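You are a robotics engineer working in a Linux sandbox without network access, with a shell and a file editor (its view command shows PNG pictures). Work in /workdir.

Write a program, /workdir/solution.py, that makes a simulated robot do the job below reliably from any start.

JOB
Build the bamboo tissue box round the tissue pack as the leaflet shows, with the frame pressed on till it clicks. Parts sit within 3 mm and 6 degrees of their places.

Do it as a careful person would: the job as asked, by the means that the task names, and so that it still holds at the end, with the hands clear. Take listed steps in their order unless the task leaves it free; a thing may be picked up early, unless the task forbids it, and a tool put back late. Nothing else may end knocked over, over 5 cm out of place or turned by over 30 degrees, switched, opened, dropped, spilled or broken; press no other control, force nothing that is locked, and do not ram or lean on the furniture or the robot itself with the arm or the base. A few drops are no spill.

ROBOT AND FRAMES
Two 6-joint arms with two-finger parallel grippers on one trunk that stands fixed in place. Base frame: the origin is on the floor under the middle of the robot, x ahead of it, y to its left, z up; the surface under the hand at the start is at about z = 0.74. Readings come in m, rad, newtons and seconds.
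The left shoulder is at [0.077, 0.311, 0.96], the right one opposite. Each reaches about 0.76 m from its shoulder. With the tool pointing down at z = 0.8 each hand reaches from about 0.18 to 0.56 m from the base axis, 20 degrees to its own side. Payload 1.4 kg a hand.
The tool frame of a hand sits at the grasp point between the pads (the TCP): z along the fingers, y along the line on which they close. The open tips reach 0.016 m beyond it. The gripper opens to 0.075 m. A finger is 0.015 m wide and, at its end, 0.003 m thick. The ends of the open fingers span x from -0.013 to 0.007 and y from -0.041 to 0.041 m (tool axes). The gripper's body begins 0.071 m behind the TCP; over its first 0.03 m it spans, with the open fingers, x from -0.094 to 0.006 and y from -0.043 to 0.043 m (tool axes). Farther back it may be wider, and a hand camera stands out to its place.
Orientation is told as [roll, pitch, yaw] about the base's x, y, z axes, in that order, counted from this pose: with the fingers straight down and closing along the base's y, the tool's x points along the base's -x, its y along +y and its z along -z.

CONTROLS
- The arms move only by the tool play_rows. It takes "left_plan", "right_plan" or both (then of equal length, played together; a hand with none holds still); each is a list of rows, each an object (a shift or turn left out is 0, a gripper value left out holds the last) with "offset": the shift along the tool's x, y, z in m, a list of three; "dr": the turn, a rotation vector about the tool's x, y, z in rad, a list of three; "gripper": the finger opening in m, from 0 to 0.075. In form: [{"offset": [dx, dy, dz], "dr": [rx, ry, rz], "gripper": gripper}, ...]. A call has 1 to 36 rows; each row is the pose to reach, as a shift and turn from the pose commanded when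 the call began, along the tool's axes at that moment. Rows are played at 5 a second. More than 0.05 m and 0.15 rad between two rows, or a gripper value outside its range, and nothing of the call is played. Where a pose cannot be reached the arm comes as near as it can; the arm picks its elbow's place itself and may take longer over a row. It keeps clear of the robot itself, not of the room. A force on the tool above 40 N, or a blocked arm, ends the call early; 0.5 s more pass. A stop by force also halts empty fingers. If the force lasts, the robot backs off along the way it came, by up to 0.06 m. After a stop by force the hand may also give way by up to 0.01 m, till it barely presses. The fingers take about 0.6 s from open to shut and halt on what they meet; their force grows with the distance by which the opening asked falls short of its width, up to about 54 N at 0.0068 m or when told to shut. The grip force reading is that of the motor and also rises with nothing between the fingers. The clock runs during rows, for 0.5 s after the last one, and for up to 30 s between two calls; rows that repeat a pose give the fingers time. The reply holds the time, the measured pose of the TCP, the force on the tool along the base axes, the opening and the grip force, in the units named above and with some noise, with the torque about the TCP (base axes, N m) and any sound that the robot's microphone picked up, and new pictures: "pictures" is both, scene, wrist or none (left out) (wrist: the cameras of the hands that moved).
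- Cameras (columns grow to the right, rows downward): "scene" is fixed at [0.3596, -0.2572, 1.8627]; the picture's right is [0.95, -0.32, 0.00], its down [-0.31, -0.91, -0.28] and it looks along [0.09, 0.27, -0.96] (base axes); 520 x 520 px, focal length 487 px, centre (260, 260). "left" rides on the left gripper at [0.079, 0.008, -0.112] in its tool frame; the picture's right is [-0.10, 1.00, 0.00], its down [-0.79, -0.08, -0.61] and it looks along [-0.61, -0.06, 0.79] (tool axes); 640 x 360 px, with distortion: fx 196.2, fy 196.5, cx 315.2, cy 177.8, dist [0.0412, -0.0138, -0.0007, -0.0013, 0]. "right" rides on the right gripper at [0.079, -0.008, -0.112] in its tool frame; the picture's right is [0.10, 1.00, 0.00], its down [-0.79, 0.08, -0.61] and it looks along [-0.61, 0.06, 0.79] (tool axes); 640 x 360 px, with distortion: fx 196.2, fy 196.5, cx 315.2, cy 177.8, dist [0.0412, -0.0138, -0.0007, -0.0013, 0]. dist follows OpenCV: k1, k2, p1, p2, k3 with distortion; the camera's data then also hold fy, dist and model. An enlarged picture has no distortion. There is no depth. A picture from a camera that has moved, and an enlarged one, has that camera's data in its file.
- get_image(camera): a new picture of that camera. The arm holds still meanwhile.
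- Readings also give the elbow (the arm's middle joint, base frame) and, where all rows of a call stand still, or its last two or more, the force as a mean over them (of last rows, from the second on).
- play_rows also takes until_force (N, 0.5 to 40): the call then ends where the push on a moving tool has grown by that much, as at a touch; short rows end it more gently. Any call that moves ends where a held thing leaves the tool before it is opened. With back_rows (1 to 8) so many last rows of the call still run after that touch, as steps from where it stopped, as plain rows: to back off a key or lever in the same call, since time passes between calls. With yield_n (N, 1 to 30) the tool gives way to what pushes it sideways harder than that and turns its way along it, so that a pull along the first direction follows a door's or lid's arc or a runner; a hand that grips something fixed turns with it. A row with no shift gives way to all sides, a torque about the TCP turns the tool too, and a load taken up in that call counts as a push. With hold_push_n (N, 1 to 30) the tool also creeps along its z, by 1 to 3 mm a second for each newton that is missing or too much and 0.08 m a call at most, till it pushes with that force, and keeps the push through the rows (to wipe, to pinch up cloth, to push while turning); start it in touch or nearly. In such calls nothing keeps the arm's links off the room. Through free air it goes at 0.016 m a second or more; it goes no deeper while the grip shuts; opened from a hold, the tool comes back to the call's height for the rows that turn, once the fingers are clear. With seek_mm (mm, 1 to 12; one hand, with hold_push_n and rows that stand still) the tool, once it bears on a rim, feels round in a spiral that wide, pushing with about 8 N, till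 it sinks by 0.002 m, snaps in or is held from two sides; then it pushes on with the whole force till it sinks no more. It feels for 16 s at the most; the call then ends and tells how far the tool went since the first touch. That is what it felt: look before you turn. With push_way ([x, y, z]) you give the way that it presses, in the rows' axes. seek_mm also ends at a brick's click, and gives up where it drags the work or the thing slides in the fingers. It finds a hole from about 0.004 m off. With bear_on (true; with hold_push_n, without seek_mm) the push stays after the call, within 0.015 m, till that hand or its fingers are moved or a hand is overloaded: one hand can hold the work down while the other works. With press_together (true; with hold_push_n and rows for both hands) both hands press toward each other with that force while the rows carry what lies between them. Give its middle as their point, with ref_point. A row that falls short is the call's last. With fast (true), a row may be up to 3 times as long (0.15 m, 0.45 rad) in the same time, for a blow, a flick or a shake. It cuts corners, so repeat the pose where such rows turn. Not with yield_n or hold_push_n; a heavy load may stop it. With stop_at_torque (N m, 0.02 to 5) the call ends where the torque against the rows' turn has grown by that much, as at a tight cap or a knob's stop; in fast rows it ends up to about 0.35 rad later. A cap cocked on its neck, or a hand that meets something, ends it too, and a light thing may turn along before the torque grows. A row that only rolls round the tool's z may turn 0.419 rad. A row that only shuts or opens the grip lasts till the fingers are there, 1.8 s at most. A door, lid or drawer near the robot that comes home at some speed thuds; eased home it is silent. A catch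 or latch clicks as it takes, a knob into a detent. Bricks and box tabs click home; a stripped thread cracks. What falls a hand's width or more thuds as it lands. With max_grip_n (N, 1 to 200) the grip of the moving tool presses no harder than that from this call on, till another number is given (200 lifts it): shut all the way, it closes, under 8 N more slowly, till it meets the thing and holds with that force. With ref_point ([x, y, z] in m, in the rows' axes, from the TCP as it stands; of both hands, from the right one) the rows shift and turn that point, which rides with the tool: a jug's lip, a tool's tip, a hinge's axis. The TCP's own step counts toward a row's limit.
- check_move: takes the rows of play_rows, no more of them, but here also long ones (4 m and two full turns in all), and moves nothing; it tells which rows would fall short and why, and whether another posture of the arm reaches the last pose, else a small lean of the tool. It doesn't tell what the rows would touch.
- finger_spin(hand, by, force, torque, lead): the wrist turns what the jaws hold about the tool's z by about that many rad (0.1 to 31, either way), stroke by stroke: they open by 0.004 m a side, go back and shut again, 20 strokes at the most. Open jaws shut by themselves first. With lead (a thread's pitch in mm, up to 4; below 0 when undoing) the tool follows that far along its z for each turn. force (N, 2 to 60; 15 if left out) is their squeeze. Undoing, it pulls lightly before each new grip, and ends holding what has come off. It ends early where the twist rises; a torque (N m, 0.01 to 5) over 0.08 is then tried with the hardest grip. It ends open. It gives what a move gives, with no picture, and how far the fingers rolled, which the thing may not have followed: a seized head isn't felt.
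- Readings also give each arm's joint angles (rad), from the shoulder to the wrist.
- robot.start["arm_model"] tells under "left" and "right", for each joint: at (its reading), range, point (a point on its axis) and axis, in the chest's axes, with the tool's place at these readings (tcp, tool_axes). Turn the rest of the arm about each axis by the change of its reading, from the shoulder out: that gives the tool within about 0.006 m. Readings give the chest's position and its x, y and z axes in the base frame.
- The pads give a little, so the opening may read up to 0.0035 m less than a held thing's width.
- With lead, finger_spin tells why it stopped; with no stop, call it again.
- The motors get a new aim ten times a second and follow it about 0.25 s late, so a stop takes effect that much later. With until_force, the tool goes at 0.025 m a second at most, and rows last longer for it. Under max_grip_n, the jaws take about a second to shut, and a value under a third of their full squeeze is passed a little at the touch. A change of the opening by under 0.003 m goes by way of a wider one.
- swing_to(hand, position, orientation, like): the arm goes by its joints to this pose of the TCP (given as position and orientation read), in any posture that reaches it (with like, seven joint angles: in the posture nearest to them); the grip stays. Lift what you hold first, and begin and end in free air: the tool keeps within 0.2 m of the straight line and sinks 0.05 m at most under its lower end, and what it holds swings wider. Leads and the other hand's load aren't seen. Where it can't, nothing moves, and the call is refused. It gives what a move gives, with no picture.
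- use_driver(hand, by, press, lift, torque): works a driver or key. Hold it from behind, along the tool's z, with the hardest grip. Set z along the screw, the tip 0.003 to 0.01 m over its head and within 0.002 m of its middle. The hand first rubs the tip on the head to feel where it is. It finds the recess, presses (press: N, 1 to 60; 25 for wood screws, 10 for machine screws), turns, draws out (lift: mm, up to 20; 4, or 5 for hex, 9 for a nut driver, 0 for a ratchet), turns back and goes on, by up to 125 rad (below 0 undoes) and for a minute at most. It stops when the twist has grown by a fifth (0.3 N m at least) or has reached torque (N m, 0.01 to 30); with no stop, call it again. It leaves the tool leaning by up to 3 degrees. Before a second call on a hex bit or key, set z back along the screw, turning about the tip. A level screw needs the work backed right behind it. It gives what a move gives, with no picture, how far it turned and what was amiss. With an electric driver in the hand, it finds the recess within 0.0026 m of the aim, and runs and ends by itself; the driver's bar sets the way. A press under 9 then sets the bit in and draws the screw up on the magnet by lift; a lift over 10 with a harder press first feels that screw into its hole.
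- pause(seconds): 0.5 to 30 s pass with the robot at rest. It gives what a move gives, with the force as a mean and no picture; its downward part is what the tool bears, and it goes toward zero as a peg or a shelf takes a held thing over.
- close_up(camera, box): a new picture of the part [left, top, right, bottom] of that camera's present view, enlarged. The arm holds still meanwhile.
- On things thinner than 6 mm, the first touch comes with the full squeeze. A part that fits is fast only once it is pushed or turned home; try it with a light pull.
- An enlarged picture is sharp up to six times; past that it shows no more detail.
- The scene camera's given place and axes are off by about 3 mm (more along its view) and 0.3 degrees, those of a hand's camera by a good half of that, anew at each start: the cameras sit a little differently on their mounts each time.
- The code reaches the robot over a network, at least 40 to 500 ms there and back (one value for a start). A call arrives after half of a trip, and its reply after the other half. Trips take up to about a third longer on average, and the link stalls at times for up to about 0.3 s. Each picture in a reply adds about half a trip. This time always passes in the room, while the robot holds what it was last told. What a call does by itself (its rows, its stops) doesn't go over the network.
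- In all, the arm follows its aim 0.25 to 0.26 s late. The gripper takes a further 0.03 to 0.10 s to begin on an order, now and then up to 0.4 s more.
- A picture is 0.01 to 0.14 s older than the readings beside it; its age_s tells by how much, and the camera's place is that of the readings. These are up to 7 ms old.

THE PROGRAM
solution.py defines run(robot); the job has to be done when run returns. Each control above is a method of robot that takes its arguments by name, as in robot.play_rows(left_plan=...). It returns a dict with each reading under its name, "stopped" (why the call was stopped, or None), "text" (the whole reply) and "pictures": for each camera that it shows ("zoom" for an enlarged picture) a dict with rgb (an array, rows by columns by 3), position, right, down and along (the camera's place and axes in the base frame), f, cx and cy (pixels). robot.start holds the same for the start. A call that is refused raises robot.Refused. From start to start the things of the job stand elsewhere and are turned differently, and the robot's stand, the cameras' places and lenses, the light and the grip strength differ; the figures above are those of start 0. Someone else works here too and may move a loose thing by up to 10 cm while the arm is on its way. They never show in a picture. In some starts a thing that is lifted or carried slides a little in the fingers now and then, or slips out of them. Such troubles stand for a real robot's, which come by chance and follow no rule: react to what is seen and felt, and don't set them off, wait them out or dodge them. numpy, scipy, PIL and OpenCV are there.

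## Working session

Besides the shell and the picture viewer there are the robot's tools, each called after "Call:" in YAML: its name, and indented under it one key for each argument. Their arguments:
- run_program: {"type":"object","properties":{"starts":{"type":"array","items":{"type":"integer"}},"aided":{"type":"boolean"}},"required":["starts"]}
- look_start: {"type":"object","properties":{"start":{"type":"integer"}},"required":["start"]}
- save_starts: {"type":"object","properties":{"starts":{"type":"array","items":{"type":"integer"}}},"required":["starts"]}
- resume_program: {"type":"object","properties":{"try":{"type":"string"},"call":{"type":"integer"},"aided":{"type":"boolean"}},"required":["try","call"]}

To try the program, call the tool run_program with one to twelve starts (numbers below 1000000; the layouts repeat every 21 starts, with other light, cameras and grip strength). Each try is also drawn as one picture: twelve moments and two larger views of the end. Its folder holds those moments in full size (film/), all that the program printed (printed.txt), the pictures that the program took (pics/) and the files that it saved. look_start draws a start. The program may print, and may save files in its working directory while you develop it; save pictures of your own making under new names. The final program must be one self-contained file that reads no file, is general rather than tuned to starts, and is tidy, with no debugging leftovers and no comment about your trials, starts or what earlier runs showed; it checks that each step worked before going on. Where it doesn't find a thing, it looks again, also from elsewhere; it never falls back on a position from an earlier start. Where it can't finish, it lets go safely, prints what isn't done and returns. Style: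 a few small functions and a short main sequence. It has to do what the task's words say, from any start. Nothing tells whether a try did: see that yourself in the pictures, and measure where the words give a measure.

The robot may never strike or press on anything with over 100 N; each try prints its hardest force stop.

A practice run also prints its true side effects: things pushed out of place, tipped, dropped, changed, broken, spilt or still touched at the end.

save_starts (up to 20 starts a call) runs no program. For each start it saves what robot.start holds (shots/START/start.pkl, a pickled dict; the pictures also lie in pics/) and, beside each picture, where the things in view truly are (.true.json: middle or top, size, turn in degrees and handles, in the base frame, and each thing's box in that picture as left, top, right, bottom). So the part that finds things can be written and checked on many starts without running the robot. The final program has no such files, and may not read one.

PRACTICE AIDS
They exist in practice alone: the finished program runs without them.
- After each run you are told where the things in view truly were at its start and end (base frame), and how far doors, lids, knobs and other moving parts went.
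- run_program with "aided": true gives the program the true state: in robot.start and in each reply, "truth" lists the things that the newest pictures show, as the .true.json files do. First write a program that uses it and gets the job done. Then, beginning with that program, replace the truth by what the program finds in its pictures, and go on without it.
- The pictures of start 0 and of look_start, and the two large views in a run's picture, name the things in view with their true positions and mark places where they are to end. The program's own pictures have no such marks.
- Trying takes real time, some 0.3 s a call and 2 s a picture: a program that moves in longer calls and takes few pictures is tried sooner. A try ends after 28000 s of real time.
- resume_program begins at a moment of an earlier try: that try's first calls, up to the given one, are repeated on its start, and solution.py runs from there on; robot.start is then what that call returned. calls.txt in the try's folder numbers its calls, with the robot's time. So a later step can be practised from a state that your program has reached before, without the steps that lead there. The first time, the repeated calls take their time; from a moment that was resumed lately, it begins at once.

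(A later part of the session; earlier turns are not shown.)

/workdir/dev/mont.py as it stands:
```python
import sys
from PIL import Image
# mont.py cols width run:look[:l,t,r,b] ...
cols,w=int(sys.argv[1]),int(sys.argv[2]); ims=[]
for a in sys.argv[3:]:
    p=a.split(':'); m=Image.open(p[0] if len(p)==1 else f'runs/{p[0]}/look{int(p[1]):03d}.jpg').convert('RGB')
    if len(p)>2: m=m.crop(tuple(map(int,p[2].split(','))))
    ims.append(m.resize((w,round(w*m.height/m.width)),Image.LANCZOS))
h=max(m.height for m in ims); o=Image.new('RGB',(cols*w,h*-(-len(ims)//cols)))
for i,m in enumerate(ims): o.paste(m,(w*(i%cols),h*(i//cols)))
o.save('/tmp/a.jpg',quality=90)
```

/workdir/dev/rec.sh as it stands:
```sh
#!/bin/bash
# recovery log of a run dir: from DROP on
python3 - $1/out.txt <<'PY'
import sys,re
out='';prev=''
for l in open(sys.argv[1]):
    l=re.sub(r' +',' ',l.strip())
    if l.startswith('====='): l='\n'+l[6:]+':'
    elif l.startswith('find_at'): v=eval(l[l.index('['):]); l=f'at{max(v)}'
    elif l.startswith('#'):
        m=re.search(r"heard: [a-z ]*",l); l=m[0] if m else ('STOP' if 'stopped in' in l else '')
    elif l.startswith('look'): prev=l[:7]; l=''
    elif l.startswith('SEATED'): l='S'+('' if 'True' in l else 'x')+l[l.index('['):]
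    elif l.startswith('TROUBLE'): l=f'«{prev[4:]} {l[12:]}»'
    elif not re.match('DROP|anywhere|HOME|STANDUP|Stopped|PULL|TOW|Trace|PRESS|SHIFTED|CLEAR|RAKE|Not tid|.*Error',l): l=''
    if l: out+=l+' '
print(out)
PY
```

Call:
run_program:
  starts: [133,134,136,138,139,141,142,143,144,148,150,153]

```text
start 133: the program ran to its end; ended at 1036 s after 585 calls; force stops 0; side effects: none; picture: runs/032_start133/film.png
truly, at the start (base frame, m): floor board middle [0.396, 0.004, 0.751], turned -155.0 degrees; grooved post middle [0.444, 0.332, 0.794], turned -75.0 degrees; grooved post middle [0.458, 0.279, 0.794], turned 15.0 degrees; grooved post middle [0.473, 0.226, 0.794], turned 15.0 degrees; grooved post middle [0.487, 0.173, 0.794], turned 105.0 degrees; short panel middle [0.457, -0.237, 0.783], turned -70.0 degrees; short panel middle [0.496, -0.222, 0.783], turned -70.0 degrees; long panel middle [0.536, -0.208, 0.783], turned -70.0 degrees; long panel middle [0.575, -0.193, 0.783], turned -70.0 degrees; tissue pack middle [0.604, -0.031, 0.765], turned 96.0 degrees; press plate middle [0.72, 0.333, 0.745], turned -80.0 degrees; slotted lid middle [0.755, 0.088, 0.747], turned -57.0 degrees; box frame middle [0.753, -0.174, 0.746], turned 88.0 degrees; post stand middle [0.466, 0.252, 0.749], turned -75.0 degrees
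truly, at the end (base frame, m): floor board middle [0.294, 0.0, 0.751], turned -135.0 degrees; grooved post middle [0.305, 0.08, 0.792], turned 46.0 degrees; grooved post middle [0.374, 0.011, 0.792], turned -45.0 degrees; grooved post middle [0.214, -0.01, 0.792], turned 135.0 degrees; short panel middle [0.249, -0.046, 0.793], turned 135.0 degrees; short panel middle [0.34, 0.046, 0.793], turned 135.0 degrees; long panel middle [0.329, -0.034, 0.793], turned -135.0 degrees; long panel middle [0.26, 0.034, 0.793], turned -135.0 degrees; tissue pack middle [0.294, 0.0, 0.781], turned 45.0 degrees; press plate middle [0.294, 0.0, 0.811], turned 45.0 degrees; slotted lid middle [0.294, 0.0, 0.844], turned -135.0 degrees; box frame middle [0.294, 0.0, 0.837], turned -135.0 degrees

start 134: the program ran to its end; ended at 865 s after 513 calls; force stops 0; side effects: none; picture: runs/032_start134/film.png
truly, at the start (base frame, m): floor board middle [0.734, 0.101, 0.751], turned 27.0 degrees; grooved post middle [0.496, 0.303, 0.794], turned -97.0 degrees; grooved post middle [0.489, 0.248, 0.794], turned -7.0 degrees; grooved post middle [0.483, 0.194, 0.794], turned -7.0 degrees; grooved post middle [0.476, 0.139, 0.794], turned 83.0 degrees; short panel middle [0.492, -0.158, 0.783], turned -110.0 degrees; short panel middle [0.531, -0.172, 0.783], turned -110.0 degrees; long panel middle [0.571, -0.186, 0.783], turned -110.0 degrees; long panel middle [0.61, -0.201, 0.783], turned -110.0 degrees; tissue pack middle [0.576, 0.363, 0.765], turned -95.0 degrees; press plate middle [0.374, -0.01, 0.745], turned 161.0 degrees; slotted lid middle [0.751, -0.166, 0.747], turned -26.0 degrees; box frame middle [0.45, -0.389, 0.746], turned -109.0 degrees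; post stand middle [0.486, 0.221, 0.749], turned -97.0 degrees; panel rack middle [0.551, -0.179, 0.75], turned -110.0 degrees
truly, at the end (base frame, m): floor board middle [0.301, 0.0, 0.751], turned 45.0 degrees; grooved post middle [0.291, -0.08, 0.792], turned -136.0 degrees; short panel middle [0.256, -0.044, 0.793], turned 135.0 degrees; short panel middle [0.347, 0.045, 0.793], turned 135.0 degrees; long panel middle [0.337, -0.034, 0.793], turned -135.0 degrees; long panel middle [0.267, 0.035, 0.793], turned -135.0 degrees; tissue pack middle [0.302, 0.0, 0.781], turned -134.0 degrees; press plate middle [0.301, -0.001, 0.811], turned -135.0 degrees; slotted lid middle [0.302, 0.0, 0.844], turned 46.0 degrees; box frame middle [0.301, 0.0, 0.837], turned -135.0 degrees

start 136: the program ran to its end; ended at 807 s after 508 calls; force stops 0; side effects: none; picture: runs/032_start136/film.png
truly, at the start (base frame, m): floor board middle [0.36, 0.062, 0.751], turned -177.0 degrees; grooved post middle [0.37, 0.327, 0.794], turned -65.0 degrees; grooved post middle [0.393, 0.277, 0.794], turned 25.0 degrees; grooved post middle [0.416, 0.227, 0.794], turned 25.0 degrees; grooved post middle [0.439, 0.177, 0.794], turned 115.0 degrees; short panel middle [0.452, -0.095, 0.783], turned -90.0 degrees; short panel middle [0.494, -0.095, 0.783], turned -90.0 degrees; long panel middle [0.536, -0.095, 0.783], turned -90.0 degrees; long panel middle [0.578, -0.095, 0.783], turned -90.0 degrees; tissue pack middle [0.6, 0.29, 0.765], turned -84.0 degrees; press plate middle [0.643, 0.446, 0.745], turned 46.0 degrees; slotted lid middle [0.552, 0.065, 0.747], turned -105.0 degrees; box frame middle [0.486, -0.279, 0.746], turned 83.0 degrees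; post stand middle [0.405, 0.252, 0.749], turned -65.0 degrees; panel rack middle [0.515, -0.095, 0.75], turned -90.0 degrees
truly, at the end (base frame, m): floor board middle [0.308, 0.002, 0.751], turned -135.0 degrees; grooved post middle [0.297, -0.078, 0.792], turned -135.0 degrees; grooved post middle [0.388, 0.013, 0.792], turned -44.0 degrees; grooved post middle [0.318, 0.082, 0.792], turned 45.0 degrees; grooved post middle [0.228, -0.009, 0.792], turned 135.0 degrees; short panel middle [0.262, -0.044, 0.793], turned 135.0 degrees; short panel middle [0.353, 0.047, 0.793], turned 135.0 degrees; long panel middle [0.342, -0.033, 0.793], turned 45.0 degrees; long panel middle [0.273, 0.036, 0.793], turned 45.0 degrees; tissue pack middle [0.307, 0.002, 0.781], turned 45.0 degrees; press plate middle [0.308, 0.003, 0.811], turned -135.0 degrees; slotted lid middle [0.308, 0.003, 0.844], turned -135.0 degrees; box frame middle [0.308, 0.002, 0.837], turned 45.0 degrees

start 138: the program ran to its end; ended at 892 s after 527 calls; force stops 0; side effects: none; picture: runs/032_start138/film.png
truly, at the start (base frame, m): floor board middle [0.322, -0.024, 0.751], turned 163.0 degrees; grooved post middle [0.49, 0.313, 0.794], turned -75.0 degrees; grooved post middle [0.504, 0.26, 0.794], turned 15.0 degrees; grooved post middle [0.518, 0.206, 0.794], turned 15.0 degrees; grooved post middle [0.532, 0.153, 0.794], turned 105.0 degrees; short panel middle [0.488, -0.199, 0.783], turned -88.0 degrees; short panel middle [0.53, -0.197, 0.783], turned -88.0 degrees; long panel middle [0.572, -0.195, 0.783], turned -88.0 degrees; long panel middle [0.614, -0.194, 0.783], turned -88.0 degrees; tissue pack middle [0.665, 0.329, 0.765], turned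 145.0 degrees; press plate middle [0.503, 0.452, 0.745], turned 81.0 degrees; slotted lid middle [0.621, 0.013, 0.747], turned -101.0 degrees; box frame middle [0.614, -0.364, 0.746], turned -84.0 degrees; post stand middle [0.511, 0.233, 0.749], turned -75.0 degrees; panel rack middle [0.551, -0.196, 0.75], turned -88.0 degrees
truly, at the end (base frame, m): floor board middle [0.299, -0.005, 0.751], turned -135.0 degrees; grooved post middle [0.288, -0.085, 0.792], turned -134.0 degrees; grooved post middle [0.219, -0.016, 0.792], turned 135.0 degrees; short panel middle [0.254, -0.051, 0.793], turned 135.0 degrees; short panel middle [0.344, 0.039, 0.793], turned 135.0 degrees; long panel middle [0.333, -0.04, 0.793], turned 45.0 degrees; long panel middle [0.264, 0.028, 0.793], turned 45.0 degrees; tissue pack middle [0.299, -0.005, 0.781], turned 45.0 degrees; press plate middle [0.298, -0.006, 0.811], turned 45.0 degrees; slotted lid middle [0.299, -0.005, 0.844], turned -135.0 degrees; box frame middle [0.299, -0.005, 0.837], turned -135.0 degrees

start 139: the program ran to its end; ended at 838 s after 526 calls; force stops 0; side effects: none; picture: runs/032_start139/film.png
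truly, at the start (base frame, m): floor board middle [0.468, -0.092, 0.751], turned 14.0 degrees; grooved post middle [0.456, 0.193, 0.794], turned -58.0 degrees; grooved post middle [0.485, 0.146, 0.794], turned 32.0 degrees; grooved post middle [0.514, 0.099, 0.794], turned 32.0 degrees; grooved post middle [0.542, 0.052, 0.794], turned 122.0 degrees; short panel middle [0.435, -0.258, 0.783], turned -87.0 degrees; short panel middle [0.477, -0.255, 0.783], turned -87.0 degrees; long panel middle [0.519, -0.253, 0.783], turned -87.0 degrees; long panel middle [0.561, -0.251, 0.783], turned -87.0 degrees; tissue pack middle [0.383, 0.368, 0.765], turned 2.0 degrees; press plate middle [0.724, 0.08, 0.745], turned -92.0 degrees; slotted lid middle [0.71, 0.363, 0.747], turned -59.0 degrees; box frame middle [0.57, -0.418, 0.746], turned -15.0 degrees; panel rack middle [0.498, -0.254, 0.75], turned -87.0 degrees; post stand middle [0.499, 0.123, 0.749], turned -58.0 degrees
truly, at the end (base frame, m): floor board middle [0.305, 0.0, 0.751], turned 45.0 degrees; grooved post middle [0.294, -0.081, 0.792], turned -135.0 degrees; grooved post middle [0.384, 0.01, 0.792], turned -45.0 degrees; grooved post middle [0.315, 0.079, 0.792], turned 45.0 degrees; grooved post middle [0.225, -0.012, 0.792], turned 135.0 degrees; short panel middle [0.26, -0.046, 0.793], turned 136.0 degrees; short panel middle [0.35, 0.044, 0.793], turned 135.0 degrees; long panel middle [0.34, -0.036, 0.793], turned 45.0 degrees; long panel middle [0.27, 0.033, 0.793], turned 45.0 degrees; tissue pack middle [0.304, -0.001, 0.781], turned 45.0 degrees; press plate middle [0.304, 0.0, 0.811], turned 45.0 degrees; slotted lid middle [0.305, -0.001, 0.844], turned 45.0 degrees; box frame middle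 [0.305, 0.0, 0.837], turned 45.0 degrees

start 141: the program ran to its end; ended at 1079 s after 552 calls; force stops 0; side effects: none; picture: runs/032_start141/film.png
truly, at the start (base frame, m): floor board middle [0.478, -0.103, 0.751], turned -151.0 degrees; grooved post middle [0.52, 0.195, 0.794], turned -78.0 degrees; grooved post middle [0.532, 0.141, 0.794], turned 12.0 degrees; grooved post middle [0.544, 0.087, 0.794], turned 12.0 degrees; grooved post middle [0.556, 0.034, 0.794], turned 102.0 degrees; short panel middle [0.394, -0.307, 0.783], turned -79.0 degrees; short panel middle [0.436, -0.298, 0.783], turned -79.0 degrees; long panel middle [0.477, -0.29, 0.783], turned -79.0 degrees; long panel middle [0.518, -0.282, 0.783], turned -79.0 degrees; tissue pack middle [0.678, -0.037, 0.765], turned 49.0 degrees; press plate middle [0.278, 0.019, 0.745], turned -54.0 degrees; slotted lid middle [0.752, 0.171, 0.747], turned -106.0 degrees; box frame middle [0.43, -0.457, 0.746], turned 177.0 degrees; panel rack middle [0.456, -0.294, 0.75], turned -79.0 degrees; post stand middle [0.538, 0.114, 0.749], turned -78.0 degrees
truly, at the end (base frame, m): floor board middle [0.303, -0.006, 0.751], turned -135.0 degrees; grooved post middle [0.292, -0.086, 0.792], turned -133.0 degrees; grooved post middle [0.383, 0.005, 0.792], turned -45.0 degrees; grooved post middle [0.313, 0.074, 0.792], turned 45.0 degrees; grooved post middle [0.223, -0.017, 0.792], turned 135.0 degrees; short panel middle [0.258, -0.051, 0.793], turned 135.0 degrees; short panel middle [0.348, 0.039, 0.793], turned 135.0 degrees; long panel middle [0.337, -0.04, 0.793], turned 45.0 degrees; long panel middle [0.269, 0.029, 0.793], turned 45.0 degrees; tissue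 pack middle [0.303, -0.006, 0.781], turned 46.0 degrees; press plate middle [0.302, -0.007, 0.811], turned 45.0 degrees; slotted lid middle [0.302, -0.007, 0.844], turned -135.0 degrees; box frame middle [0.303, -0.006, 0.837], turned -135.0 degrees

start 142: the program ran to its end; ended at 807 s after 487 calls; force stops 0; side effects: none; picture: runs/032_start142/film.png
truly, at the start (base frame, m): floor board middle [0.581, 0.128, 0.751], turned 157.0 degrees; grooved post middle [0.463, 0.452, 0.794], turned -99.0 degrees; grooved post middle [0.455, 0.398, 0.794], turned -9.0 degrees; grooved post middle [0.447, 0.344, 0.794], turned -9.0 degrees; grooved post middle [0.439, 0.289, 0.794], turned 81.0 degrees; short panel middle [0.463, -0.08, 0.783], turned -91.0 degrees; short panel middle [0.505, -0.081, 0.783], turned -91.0 degrees; long panel middle [0.547, -0.081, 0.783], turned -91.0 degrees; long panel middle [0.589, -0.082, 0.783], turned -91.0 degrees; tissue pack middle [0.415, 0.186, 0.765], turned -85.0 degrees; press plate middle [0.711, 0.362, 0.745], turned 24.0 degrees; slotted lid middle [0.76, 0.052, 0.747], turned 97.0 degrees; box frame middle [0.567, -0.287, 0.746], turned 94.0 degrees; post stand middle [0.451, 0.371, 0.749], turned -99.0 degrees; panel rack middle [0.526, -0.081, 0.75], turned -91.0 degrees
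truly, at the end (base frame, m): floor board middle [0.305, -0.005, 0.751], turned -135.0 degrees; grooved post middle [0.225, -0.016, 0.792], turned 135.0 degrees; grooved post middle [0.315, 0.075, 0.792], turned 46.0 degrees; grooved post middle [0.385, 0.007, 0.792], turned -45.0 degrees; grooved post middle [0.295, -0.084, 0.792], turned -135.0 degrees; short panel middle [0.26, -0.05, 0.793], turned 136.0 degrees; short panel middle [0.35, 0.041, 0.793], turned 135.0 degrees; long panel middle [0.34, -0.039, 0.793], turned -134.0 degrees; long panel middle [0.27, 0.029, 0.793], turned -135.0 degrees; tissue pack middle [0.305, -0.004, 0.781], turned 45.0 degrees; press plate middle [0.305, -0.004, 0.811], turned -135.0 degrees; slotted lid middle [0.305, -0.005, 0.844], turned -135.0 degrees; box frame middle [0.305, -0.005, 0.837], turned 45.0 degrees

start 143: the program ran to its end; ended at 770 s after 445 calls; force stops 0; side effects: none; picture: runs/032_start143/film.png
truly, at the start (base frame, m): floor board middle [0.619, -0.023, 0.751], turned 118.0 degrees; grooved post middle [0.457, 0.354, 0.794], turned -110.0 degrees; grooved post middle [0.439, 0.302, 0.794], turned -20.0 degrees; grooved post middle [0.42, 0.25, 0.794], turned -20.0 degrees; grooved post middle [0.402, 0.198, 0.794], turned 70.0 degrees; short panel middle [0.451, -0.218, 0.783], turned -94.0 degrees; short panel middle [0.492, -0.221, 0.783], turned -94.0 degrees; long panel middle [0.534, -0.224, 0.783], turned -94.0 degrees; long panel middle [0.576, -0.228, 0.783], turned -94.0 degrees; tissue pack middle [0.565, 0.184, 0.765], turned 135.0 degrees; press plate middle [0.678, 0.44, 0.745], turned -180.0 degrees; slotted lid middle [0.71, 0.16, 0.747],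 turned 93.0 degrees; box frame middle [0.477, -0.422, 0.746], turned 19.0 degrees; post stand middle [0.429, 0.276, 0.749], turned -110.0 degrees; panel rack middle [0.513, -0.223, 0.75], turned -94.0 degrees
truly, at the end (base frame, m): floor board middle [0.3, -0.005, 0.751], turned -135.0 degrees; grooved post middle [0.22, -0.016, 0.792], turned 133.0 degrees; grooved post middle [0.31, 0.075, 0.792], turned 45.0 degrees; grooved post middle [0.38, 0.006, 0.792], turned -46.0 degrees; grooved post middle [0.289, -0.085, 0.792], turned -134.0 degrees; short panel middle [0.255, -0.051, 0.793], turned 135.0 degrees; short panel middle [0.345, 0.041, 0.793], turned 135.0 degrees; long panel middle [0.333, -0.04, 0.793], turned 45.0 degrees; long panel middle [0.266, 0.03, 0.793], turned -135.0 degrees; tissue pack middle [0.3, -0.006, 0.781], turned 45.0 degrees; press plate middle [0.3, -0.005, 0.811], turned 45.0 degrees; slotted lid middle [0.3, -0.006, 0.844], turned -135.0 degrees; box frame middle [0.3, -0.005, 0.837], turned 45.0 degrees

start 144: the program ran to its end; ended at 552 s after 289 calls; force stops 0; side effects: none; picture: runs/032_start144/film.png
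truly, at the start (base frame, m): floor board middle [0.46, 0.102, 0.751], turned 74.0 degrees; grooved post middle [0.496, 0.41, 0.794], turned -87.0 degrees; grooved post middle [0.499, 0.355, 0.794], turned 3.0 degrees; grooved post middle [0.502, 0.3, 0.794], turned 3.0 degrees; grooved post middle [0.506, 0.245, 0.794], turned 93.0 degrees; short panel middle [0.452, -0.095, 0.783], turned -90.0 degrees; short panel middle [0.494, -0.095, 0.783], turned -90.0 degrees; long panel middle [0.536, -0.095, 0.783], turned -90.0 degrees; long panel middle [0.578, -0.095, 0.783], turned -90.0 degrees; tissue pack middle [0.683, 0.307, 0.765], turned -19.0 degrees; press plate middle [0.609, 0.494, 0.745], turned 78.0 degrees; slotted lid middle [0.664, 0.147, 0.747], turned 69.0 degrees; box frame middle [0.582, -0.296, 0.746], turned 143.0 degrees; post stand middle [0.501, 0.327, 0.749], turned -87.0 degrees
truly, at the end (base frame, m): floor board middle [0.306, -0.005, 0.751], turned 45.0 degrees; grooved post middle [0.496, 0.41, 0.794], turned -87.0 degrees; grooved post middle [0.296, -0.084, 0.792], turned -135.0 degrees; grooved post middle [0.386, 0.006, 0.792], turned -45.0 degrees; grooved post middle [0.317, 0.075, 0.792], turned 44.0 degrees; short panel middle [0.452, -0.095, 0.783], turned -90.0 degrees; short panel middle [0.494, -0.095, 0.783], turned -90.0 degrees; long panel middle [0.536, -0.095, 0.783], turned -90.0 degrees; long panel middle [0.578, -0.095, 0.783], turned -90.0 degrees; tissue pack middle [0.306, -0.006, 0.781], turned -135.0 degrees; press plate middle [0.609, 0.494, 0.745], turned 78.0 degrees; slotted lid middle [0.664, 0.147, 0.747], turned 69.0 degrees; box frame middle [0.582, -0.296, 0.746], turned 143.0 degrees

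start 148: the program ran to its end; ended at 850 s after 504 calls; force stops 0; side effects: none; picture: runs/032_start148/film.png
truly, at the start (base frame, m): floor board middle [0.604, -0.033, 0.751], turned 111.0 degrees; grooved post middle [0.478, 0.292, 0.794], turned -102.0 degrees; grooved post middle [0.466, 0.238, 0.794], turned -12.0 degrees; grooved post middle [0.455, 0.184, 0.794], turned -12.0 degrees; grooved post middle [0.443, 0.13, 0.794], turned 78.0 degrees; short panel middle [0.412, -0.225, 0.783], turned -88.0 degrees; short panel middle [0.454, -0.224, 0.783], turned -88.0 degrees; long panel middle [0.496, -0.222, 0.783], turned -88.0 degrees; long panel middle [0.538, -0.22, 0.783], turned -88.0 degrees; tissue pack middle [0.737, -0.093, 0.765], turned 89.0 degrees; press plate middle [0.749, 0.349, 0.745], turned -169.0 degrees; slotted lid middle [0.708, 0.226, 0.747], turned 93.0 degrees; box frame middle [0.583, -0.405, 0.746], turned -85.0 degrees; post stand middle [0.461, 0.211, 0.749], turned -102.0 degrees; panel rack middle [0.475, -0.223, 0.75], turned -88.0 degrees
truly, at the end (base frame, m): floor board middle [0.301, 0.007, 0.751], turned -135.0 degrees; grooved post middle [0.222, -0.004, 0.792], turned 135.0 degrees; grooved post middle [0.312, 0.087, 0.792], turned 45.0 degrees; grooved post middle [0.381, 0.017, 0.792], turned -46.0 degrees; grooved post middle [0.29, -0.073, 0.792], turned -135.0 degrees; short panel middle [0.256, -0.039, 0.793], turned 135.0 degrees; short panel middle [0.347, 0.053, 0.793], turned 135.0 degrees; long panel middle [0.336, -0.027, 0.793], turned 45.0 degrees; long panel middle [0.268, 0.041, 0.793], turned 45.0 degrees; tissue pack middle [0.301, 0.007, 0.781], turned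 45.0 degrees; press plate middle [0.3, 0.006, 0.811], turned -135.0 degrees; slotted lid middle [0.302, 0.006, 0.844], turned -135.0 degrees; box frame middle [0.301, 0.007, 0.837], turned 45.0 degrees

start 150: the program ran to its end; ended at 855 s after 510 calls; force stops 0; side effects: none; picture: runs/032_start150/film.png
truly, at the start (base frame, m): floor board middle [0.401, 0.035, 0.751], turned 2.0 degrees; grooved post middle [0.443, 0.337, 0.794], turned -124.0 degrees; grooved post middle [0.413, 0.291, 0.794], turned -34.0 degrees; grooved post middle [0.382, 0.245, 0.794], turned -34.0 degrees; grooved post middle [0.352, 0.199, 0.794], turned 56.0 degrees; short panel middle [0.476, -0.187, 0.783], turned -98.0 degrees; short panel middle [0.517, -0.193, 0.783], turned -98.0 degrees; long panel middle [0.559, -0.199, 0.783], turned -98.0 degrees; long panel middle [0.6, -0.205, 0.783], turned -98.0 degrees; tissue pack middle [0.615, 0.457, 0.765], turned 98.0 degrees; press plate middle [0.586, 0.324, 0.745], turned 4.0 degrees; slotted lid middle [0.694, 0.028, 0.747], turned -40.0 degrees; box frame middle [0.527, -0.429, 0.746], turned 5.0 degrees; post stand middle [0.397, 0.268, 0.749], turned -124.0 degrees; panel rack middle [0.538, -0.196, 0.75], turned -98.0 degrees
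truly, at the end (base frame, m): floor board middle [0.305, 0.008, 0.751], turned 45.0 degrees; grooved post middle [0.225, -0.002, 0.792], turned 135.0 degrees; grooved post middle [0.316, 0.088, 0.792], turned 45.0 degrees; grooved post middle [0.385, 0.018, 0.792], turned -45.0 degrees; grooved post middle [0.294, -0.072, 0.792], turned -135.0 degrees; short panel middle [0.259, -0.036, 0.793], turned 135.0 degrees; short panel middle [0.351, 0.053, 0.793], turned 134.0 degrees; long panel middle [0.339, -0.027, 0.793], turned -135.0 degrees; long panel middle [0.271, 0.043, 0.793], turned -135.0 degrees; tissue pack middle [0.305, 0.007, 0.781], turned -135.0 degrees; press plate middle [0.304, 0.008, 0.811], turned 45.0 degrees; slotted lid middle [0.306, 0.008, 0.844], turned -135.0 degrees; box frame middle [0.305, 0.008, 0.837], turned 45.0 degrees

start 153: the program ran to its end; ended at 984 s after 562 calls; force stops 0; side effects: kit post0 is still touched; picture: runs/032_start153/film.png
truly, at the start (base frame, m): floor board middle [0.368, -0.034, 0.751], turned -152.0 degrees; grooved post middle [0.444, 0.27, 0.794], turned -103.0 degrees; grooved post middle [0.431, 0.217, 0.794], turned -13.0 degrees; grooved post middle [0.419, 0.163, 0.794], turned -13.0 degrees; grooved post middle [0.406, 0.11, 0.794], turned 77.0 degrees; short panel middle [0.412, -0.275, 0.783], turned -76.0 degrees; short panel middle [0.453, -0.265, 0.783], turned -76.0 degrees; long panel middle [0.493, -0.255, 0.783], turned -76.0 degrees; long panel middle [0.534, -0.245, 0.783], turned -76.0 degrees; tissue pack middle [0.645, 0.097, 0.765], turned 43.0 degrees; press plate middle [0.604, 0.245, 0.745], turned -12.0 degrees; slotted lid middle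 [0.623, -0.041, 0.747], turned -22.0 degrees; box frame middle [0.423, -0.499, 0.746], turned -74.0 degrees; post stand middle [0.425, 0.19, 0.749], turned -103.0 degrees; panel rack middle [0.473, -0.26, 0.75], turned -76.0 degrees
truly, at the end (base frame, m): floor board middle [0.295, -0.002, 0.751], turned -135.0 degrees; grooved post middle [0.101, -0.035, 0.15], turned -177.0 degrees; grooved post middle [0.306, 0.078, 0.792], turned 45.0 degrees; grooved post middle [0.375, 0.009, 0.792], turned -45.0 degrees; grooved post middle [0.284, -0.082, 0.792], turned -136.0 degrees; short panel middle [0.252, -0.038, 0.793], turned 135.0 degrees; short panel middle [0.453, -0.265, 0.783], turned -76.0 degrees; long panel middle [0.493, -0.255, 0.783], turned -76.0 degrees; long panel middle [0.534, -0.245, 0.783], turned -76.0 degrees; tissue pack middle [0.295, -0.002, 0.781], turned 45.0 degrees; press plate middle [0.295, -0.001, 0.811], turned 45.0 degrees; slotted lid middle [0.623, -0.041, 0.747], turned -22.0 degrees; box frame middle [0.423, -0.499, 0.746], turned -74.0 degrees
```

```bash
cd /workdir; cat > dev/sum.sh <<'E'
for d in runs/$1_*; do echo "${d#runs/} snap=$(grep -c 'heard.*snap' $d/out.txt) press=$(grep -c ^PRESS $d/out.txt) tows=$(grep -c '^TOW' $d/out.txt)/$(grep -c '^   at.*rack' $d/out.txt) $(grep -h '^TROUBLE\|^Stopped\|no click\|Not tid\|Trace' $d/out.txt | cut -c9-60 | uniq -c | tr -s ' ' | tr '\n' ';')"; done
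E
bash dev/sum.sh 032; grep -H "LOOKOUT" runs/032*/out.txt | sed 's/runs.032_//; s/.out.txt.LOOKOUT//' | awk '{k=$1" "$3; a[k]=a[k]" "substr($2,1,1)substr($4,1,1)} END{for(k in a) print k,a[k]}' | sort;  dev/rec.sh runs/032_start144 | cut -c1-500; dev/rec.sh runs/032_start153 | cut -c1-600
```

```text
032_start133 snap=1 press=0 tows=2/2  1 the post slipped out;
032_start134 snap=1 press=0 tows=2/5  1 the board is not where it was;
032_start136 snap=1 press=0 tows=2/3  1 the board slipped out; 1 the post slipped out;
032_start138 snap=1 press=0 tows=3/4  1 the board slipped out; 1 the lid slipped out;
032_start139 snap=1 press=0 tows=2/2  1 the pack slipped out;
032_start141 snap=1 press=0 tows=0/0  1 the post has been moved; 1 the post does not sit in its place;
032_start142 snap=1 press=0 tows=2/2 
032_start143 snap=1 press=0 tows=0/0 
032_start144 snap=0 press=0 tows=0/0  1 the board slipped out; 1 the pack slipped out; 1 something lies under the pack; 1 the stand is not where it was; 4 the post is not where it was; 1 as the post is not where it was. Not done: fit post;
032_start148 snap=1 press=1 tows=0/0 
032_start150 snap=1 press=0 tows=2/4  1 the plate does not sit in its place;
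032_start153 snap=0 press=0 tows=0/0  1 the post faces another way; 1 the post slipped out; 1 the post faces another way; 2 the short does not go in; 1 the short does not sit in its place; 1 the fingers did not close on the short; 2 no hand can get at the short; 1 the fingers did not close on the short; 1 as the fingers did not close on the short. Not done;
start133 pack  lF lT
start134 rack  lF lT
start136 stand  lT
start138 rack  lT
start139 lid  lF lF lT
start141 rack  lF lT
start142 frame  lT
start143 frame  lT
start144 stand  lF lT
start148 lid  lF lT
start150 stand  lF lT
start153 stand  lT
heard: thud «013 board slipped out» at(0.95, 10) STOP STOP 
pack: STOP «021 pack slipped out» at(0.3, 29) at(0.05, 9) anywhere pack 47.6 0.98 [691.9 340.07 749.94] True 
pack: STOP «025 thing lies under the pack» 
pack: S[-1.8 -0.7 0.2 -0.2 -0.5 0.2] 
post: S[-0.7 0.1 -2. -0.5 -0.2 0.1] 
post: S[-0. -0.4 -1.8 -0.6 0.3 0.1] 
post: S[-0.1 0.6 -0.4 -0.1 -0.2 -0.4] 
post: «047 stand is not where it was» 
post: «049 post is not where it was» 
post: «051 post is not where it was» 
post: «053 post is not where it was» 
post: «055 post is not where it was» Stopped, as the post is not where it was. Not done: fit post 4 of 4, fit the plate, fit short 1 of 2, fit short 2 of 2, fit long 1 of 2, fit long 2 of 2, fit the frame, press the frame home, fit the lid. 
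STOP 
pack: S[ 0.3 0.2 0.1 0. -0.4 0.1] 
post: S[ 0.3 -0.5 -0. -0.7 0.4 -0.5] 
post: S[ 0.8 -0.2 -1.4 -0.6 0.1 0.3] 
post: «040 post faces another way» 
post: S[ 0.5 -0.1 -1.5 -0.3 -0.4 -0.2] 
post: heard: thud «049 post slipped out» at(0.36, 9) at(0.43, 20) at(0.55, 25) anywhere post 43.3 0.65 [438.26 168.1 769.09] False anywhere post 38.2 0.61 [449.13 238.29 768.59] False anywhere post 34.1 0.59 [445.51 179.74 767.75] True anywhere post 23.2 0.56 [445.98 182.18 766.51] True anywhere post 16.4 0.49 [846.31 136.66 747.77] False 
post: STANDUP left 0.5 True -0.88 SHIFTED post S[-1.7 0.5 0.5 -0.1 -0.1 1.4] «057 post faces another way» 
post: S[ 1.1 -0.1 -0.3 0.4 -0.1 -0.6] 
plate: S[-0.1 0.4 -0.1 -0.6 -0.1 -0.1] 
short: «080 short does not go in» 
short: «088 short does not go in» 
short: heard: thud Sx[ 0. 0. -0. 0. -0. -0.] Sx[ 0. 0. -0. 0. -0. -0.] «098 short does not sit in its place» at(0.38, 2) at(0.37, 2) at(0.79, 8) 
short: «100 fingers did not close on the short» at(0.71, 13) at(0.36, 2) at(0.68, 4) anywhere short 16.6 0.56 [261.25 -43.01 791.03] True anywhere short 14.1 0.43 [329.95 -36.91 762.25] True anywhere short 12.2 0.31 [863.2 151.23 739.85] True anywhere short 11.3 0.45 [883.44 148.78 741.08] True anywhere short 11.0 0.78 [877.6 -52.52 724.27] True 
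short: «100 and can get at the short» at(0.59, 6) at(0.39, 2) at(0.74, 4) anywhere short 16.6 0.56 [258.81 -41.08 792.66] True anywhere short 13.9 0.39 [329.7 -36.3 761.25] True anywhere short 12.3 0.29 [859.98 161.18 742.29] True anywhere short 11.3 0.47 [882.23 149.02 745.24] True anywhere short 11.0 0.78 [877.58 -52.54 724.32] True 
short: «100 and can get at the short» at(0.58, 6) at(0.36, 2) at(0.77, 4) 
short: «102 fingers did not close on the short» Stopped, as the fingers did not close on the short. Not done: fit short 1 of 2, fit short 2 of 2, fit long 1 of 2, fit long 2 of 2, fit the frame, press the frame home, fit the lid. 
```

```bash
cd /workdir && python3 dev/mont.py 2 640 032_start144:47 032_start144:48 032_start144:49 032_start144:55; awk '/look046/{c=1} c' runs/032_start144/out.txt | grep -v "^    #" | head -32 | cut -c1-190
```

```text
  look046 l tool [-0.4 -0.5 -0.5  0.   0.  -0.2] | board 0.84/122 [ 0.1  0.1 -0.   0.  -0.   0.1] | post 0.92/51 [-0.4  0.5 -0.4  0.1 -0.2 -0.3]
SEATED post True [-0.1  0.6 -0.4 -0.1 -0.2 -0.4]
===== post
PLAN post ('left', 0.0, array([ 0. ,  0. , 63.6]), 0.0) None
   wide stand 0.33 0.33 0.7 [ 0.1  1.1  0.1 -0.3  0.1 -0.1]
  look047 l tool [ 0.  -0.1  0.3 -0.1  0.3 -0.1] | stand 0.47/69 [ 0.5 -0.2  0.   0.   0.   0. ]
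TROUBLE the stand is not where it was
still frame 0.94 [-0.7 -1.7  0.   0.  -0.   0. ]
still lid 0.96 [ 1.   0.3  0.   0.   0.  -0.1]
still stand 0.56 [ 1.   0.7  0.   0.  -0.   0. ]
still rack 0.95 [-1.1  0.1  0.  -0.   0.  -0.2]
still board 0.85 [-0.6  0.3  0.   0.  -0.  -0.1]
still plate 0.93 [ 0.1  0.4  0.  -0.  -0.  -0. ]
search stand [0.89] [0.72]
SURVEY missing [] []
===== post
PLAN post ('left', 0.0, array([ 0. ,  0. , 63.6]), 0.0) None
   wide stand 0.54 0.54 -0.2 [ 0.6  0.2 -0.3 -0.1  0.1 -0.3]
  look048 l tool [-0.3 -0.8 -0.1 -0.1  0.1 -0.2] | stand 0.77/69 [-0.1 -0.6  0.  -0.  -0.   0.1]
  look049 l tool [ 0.5  0.9  0.2 -0.3  0.1  0. ] | post 0.00/51 [-0.8 -0.6  0.   0.   0.  -0.2]
TROUBLE the post is not where it was
still frame 0.95 [-0.7 -1.6  0.  -0.   0.  -0. ]
still lid 0.96 [ 0.5 -0.4  0.   0.   0.  -0. ]
still stand 0.89 [ 0.3  1.   0.  -0.  -0.   0. ]
still rack 0.95 [-1.1  0.1  0.  -0.   0.  -0.2]
still board 0.85 [-0.3 -0.1  0.   0.  -0.  -0.5]
still plate 0.93 [0.1 0.4 0.  0.  0.  0.1]
SURVEY missing [] []
===== post
PLAN post ('left', 0.0, array([ 0. ,  0. , 63.6]), 0.0) None
   wide stand 0.53 0.53 -0.0 [ 0.3 -0.1 -0.1 -0.   0.   0. ]
  look050 l tool [ 0.1 -0.2 -0.1 -0.   0.   0. ] | stand 0.77/69 [-0.  0.  0. -0. -0. -0.]
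```

View /tmp/a.jpg

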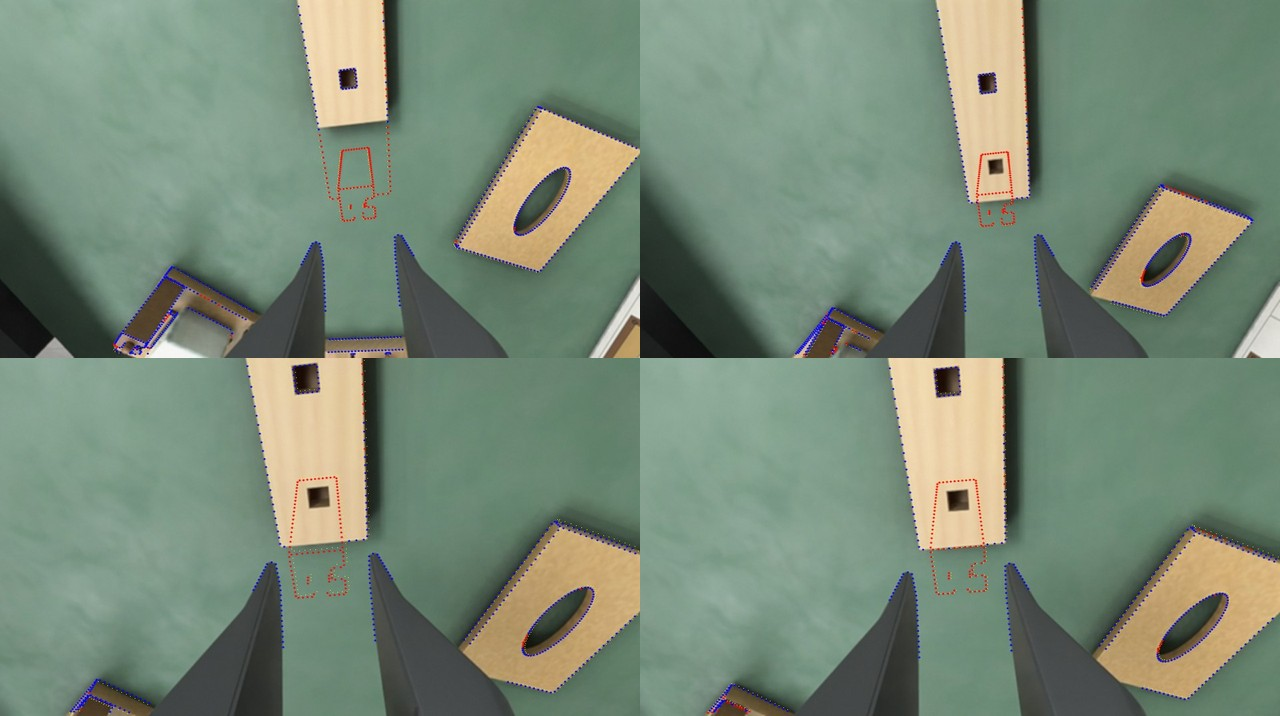

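```bash
cd /workdir && ls runs/032_start153/scene*.png; awk '/look038/{c=1} /===== plate/{exit} c' runs/032_start153/out.txt | grep -v "^    #.*[0-9] $\|^still\|wide" | cut -c1-190; f=$(ls runs/032_start153/scene*.png | sed -n 2p); python3 dev/mont.py 3 520 runs/032_start144/lookout2.jpg 032_start153:40 032_start153:50 032_start153:51 032_start153:52 032_start153:54 032_start153:55 032_start153:57 032_start153:63
```

```text
runs/032_start153/scene14.png
runs/032_start153/scene193.png
runs/032_start153/scene236.png
runs/032_start153/scene285.png
runs/032_start153/scene398.png
runs/032_start153/scene447.png
runs/032_start153/scene5.png
runs/032_start153/scene502.png
runs/032_start153/scene517.png
runs/032_start153/scene532.png
runs/032_start153/scene547.png
  look038 l tool [ 0.3  0.4 -0.7 -0.2 -0.   0. ] | board 0.96/100 [-0.2 -0.  -0.   0.  -0.   0. ] | post 0.96/70 [ 0.5  0.4 -1.4 -0.5 -0.4  0.4]
SEATED post True [ 0.8 -0.2 -1.4 -0.6  0.1  0.3]
===== post
PLAN post ('left', 0.0, array([ 0. ,  0. , 63.6]), 0.0) None
  look039 l tool [-0.6 -1.3  1.   0.4  0.3 -0.2] | stand 0.97/116 [ 0.7  1.1 -0.   0.  -0.   0. ]
  look040 l tool [ 0.3 -0.6  1.   0.3 -0.1 -0.1] | post 0.87/40 [-0.2 -0.  -0.  -0.2  0.1 -2.2]
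grooves [0.87 0.6  0.64 0.93]
TROUBLE the post faces another way
SURVEY missing [] []
===== post
PLAN post ('left', 0.0, array([ 0. ,  0. , 63.6]), 0.0) None
  look041 l tool [-0.2 -0.6 -0.  -0.1  0.   0.1] | stand 0.98/144 [ 0.2 -0.3  0.   0.   0.  -0. ]
  look042 l tool [-0.   0.3 -0.1  0.3  0.1  0.1] | post 0.93/66 [-0.  -0.1 -0.   0.1  0.   0. ]
grooves [0.93 0.87 0.8  0.88]
   at [-1.8  0.8  1.2  0.2  0.   0.2] post 0.4 0
  look043 l tool [ 0.1 -0.8 -0.5 -0.  -0.1  0. ] | post 0.93/57 [ 0.1 -0.2  0.1 -0.1  0.  -0. ]
  look044 l tool [ 0.2  1.1  0.2 -0.2 -0.2  0.1] | board 0.91/101 [ 0.1  0.5  0.   0.  -0.   0.2] | post 0.95/53 [ 0.2 -0.1 -0.  -0.2 -0.2 -0. ]
  look045 l tool [-0.1  0.5 -0.4 -0.1 -0.7 -0. ] | board 0.94/98 [-0.  -0.6 -0.  -0.   0.  -0.1] | post 0.93/52 [ 0.1 -0.1 -0.  -0.2 -0.1  0. ]
   tried [-1.3  0.1 -0.1] grip [-2.4 -0.2  1.   0.2  0.  -0. ]
   down 3 top 2.5 off [0. 0. 0.] [-0.9 -0.3  2.4 -0.3  0.2 -0.1] [-0.9  1.4  0.4]
   down -2 top -1.2 off [0. 0. 0.] [-1.2 -0.2 -1.3 -0.3  0.2 -0.1] [0.1 1.4 3.3]
  look046 l tool [-0.5 -0.8 -0.1  0.2  0.3 -0. ] | board 0.88/95 [ 0.3  0.4  0.  -0.   0.  -0.1] | post 0.95/71 [ 0.8  0.7 -1.5  0.1 -0.5 -0.3]
SEATED post True [ 0.5 -0.1 -1.5 -0.3 -0.4 -0.2]
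===== post
PLAN post ('left', 0.0, array([ 0. ,  0. , 63.6]), 0.0) None
  look047 l tool [ 0.5 -0.2  0.3  0.   0.4 -0. ] | stand 0.97/67 [ 0.   0.1  0.  -0.   0.   0. ]
  look048 l tool [ 0.5  0.2  0.3 -0.   0.3  0.1] | post 0.91/48 [-0.1  0.2  0.  -0.   0.1 -0.5]
grooves [0.91 0.67 0.61 0.86]
   at [ 0.9  1.2 -0.4 -0.  -0.1  0.2] post -0.7 0
  look049 l tool [-0.1 -0.5 -0.2 -0.3  0.1 -0.1] | post 0.90/36 [-0.2  1.7  0.3  0.3  0.4 -0. ]
    #232 t441.3 play_ l n36  [0.4311, 0.2264, 0.9449] F [-1.6, 0.4, -0.1] gap 0.0 42.3 ['heard: thud', 'stopped in row 9 (left hand): the held thing left the tool; the commanded pose is now 
TROUBLE the post slipped out
   find_at post [(0.36, 9)]
   find_at post [(0.12, 2), (0.11, 2), (0.14, 5), (0.43, 20)]
   find_at post [(0.19, 6), (0.16, 6), (0.14, 6), (0.16, 6), (0.46, 5), (0.42, 5), (0.44, 5), (0.33, 4), (0.38, 6), (0.38, 4), (0.48, 5), (0.43, 5), (0.47, 25), (0.32, 22), (0.46, 26), (0.55
grooves [0.6  0.59 0.65 0.63 0.6  0.57 0.58 0.55]
   anywhere post 43.3 0.65 [438.26 168.1  769.09] False
grooves [0.6  0.58 0.61 0.58 0.55 0.55 0.56 0.54]
   anywhere post 38.2 0.61 [449.13 238.29 768.59] False
grooves [0.59 0.57 0.56 0.57]
   anywhere post 34.1 0.59 [445.51 179.74 767.75] True
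grooves [0.56 0.53 0.53 0.55]
   anywhere post 23.2 0.56 [445.98 182.18 766.51] True
grooves [0.45 0.46 0.45 0.49 0.43 0.43 0.48 0.44]
   anywhere post 16.4 0.49 [846.31 136.66 747.77] False
SURVEY missing [] []
===== post
STANDUP left 0.5 True -0.88
  look050 l tool [ 0.7  0.1  0.1  0.2 -0.4 -0.1] | post 0.85/43 [-0.1 -4.2 -2.7  3.5 -0.8  0.3]
  look051 l tool [ 0.6  1.3 -0.5  0.   0.1  0.1] | post 0.73/48 [-1.1  2.4 -2.5  3.3  1.9 -0.8]
grooves [0.77 0.77 0.66 0.62 0.65 0.65 0.78 0.78]
   at [ 0.5 -0.7  0.1 -0.1  0.4  0.1] post -0.6 0
SHIFTED post
  look052 l tool [-0.4 -0.2  0.1  0.  -0.2  0. ] | post 0.70/36 [-0.6 -3.3 -0.4  0.7 -0.2  0. ]
  look053 l tool [-0.4 -0.7  0.7 -0.  -0.1  0.1] | stand 0.96/49 [ 0.1 -0.6 -0.   0.   0.   0. ] | post 0.79/32 [-0.2 -0.9  0.3 -0.3  0.1 -0. ]
  look054 l tool [-0.2 -0.7 -0.6 -0.   0.   0. ] | stand 0.95/61 [-0.1  0.   0.  -0.   0.  -0. ] | post 0.78/30 [ 0.  -0.2 -0.1  0.1 -0.   0. ]
   tried [ 0.9 -0.8  0.1] grip [ 1.9 -0.   1.6  0.  -0.7 -0. ]
   down 3 top 2.2 off [0. 0. 0.] [ 0.4 -0.4  2.1 -0.2  0.1  0.1] [0.8 0.2 0.2]
   down -2 top -0.0 off [0. 0. 0.] [ 0.4 -0.  -0.   0.  -0.2  0.1] [-0.9  1.3  2.7]
  look055 l tool [ 0.2  0.3  0.1 -0.1 -0.1 -0.1] | stand 0.94/41 [-0.2 -0.5 -0.  -0.  -0.   0. ] | post 0.90/38 [-1.  -2.   0.5  0.  -0.2  1.4]
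SEATED post True [-1.7  0.5  0.5 -0.1 -0.1  1.4]
PLAN post ('left', 0.0, array([ 0. ,  0. , 63.6]), 0.0) None
  look056 l tool [-0.1  1.9  1.1 -0.   0.3  0.1] | stand 0.88/68 [ 0.2 -0.2  0.  -0.   0.  -0. ]
  look057 l tool [ 0.2 -0.2 -0.6 -0.3  0.2  0. ] | post 0.78/50 [ 0.1  0.8 -0.   0.5 -0.4  0.1]
grooves [0.79 0.82 0.88 0.85]
TROUBLE the post faces another way
SURVEY missing [] []
===== post
PLAN post ('left', 0.0, array([ 0. ,  0. , 63.6]), 0.0) None
  look058 l tool [-0.6 -0.8  0.4  0.2 -0.  -0.2] | stand 0.99/163 [ 0.2  0.4  0.   0.  -0.  -0. ]
  look059 l tool [-0.2  0.1  0.7  0.1  0.1  0. ] | post 0.89/49 [-0.4 -0.4 -0.   0.   0.1  0.5]
grooves [0.89 0.68 0.66 0.87]
   at [ 0.   0.4 -0.9  0.1 -0.2 -0.1] post 0.4 0
  look060 l tool [-0.   0.4 -0.6 -0.   0.   0.1] | post 0.82/37 [-0.2 -0.6  0.1 -0.5  0.2 -0. ]
  look061 l tool [-0.3 -1.   0.5  0.3 -0.  -0.1] | board 0.92/111 [ 0.3  0.5  0.   0.  -0.   0.2] | post 0.85/39 [-0.5 -0.4  0.1 -0.3  0.5  0. ]
  look062 l tool [-0.5 -0.5  0.3  0.1  0.1  0.1] | board 0.80/110 [ 0.1  0.2  0.  -0.   0.  -0.1] | post 0.82/39 [-0.5 -0.4  0.1 -0.3  0.4  0. ]
   tried [0.8 0.5 0.1] grip [-0.2 -0.6 -1.   0.5  0.3 -0. ]
   down 3 top 3.8 off [0. 0. 0.] [ 0.2 -0.2  3.7 -0.   0.   0. ] [-1.4  3.5  1.1]
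   down -2 top 0.2 off [0. 0. 0.] [ 0.2 -0.2  0.2 -0.   0.   0. ] [-0.8  1.5  4.6]
  look063 l tool [ 0.6 -0.  -1.5  0.2 -0.2  0. ] | board 0.80/115 [-0.6 -0.1 -0.   0.  -0.   0.1] | post 0.88/55 [ 0.3  0.4 -0.3  0.4  0.2 -0.5]
SEATED post True [ 1.1 -0.1 -0.3  0.4 -0.1 -0.6]
```

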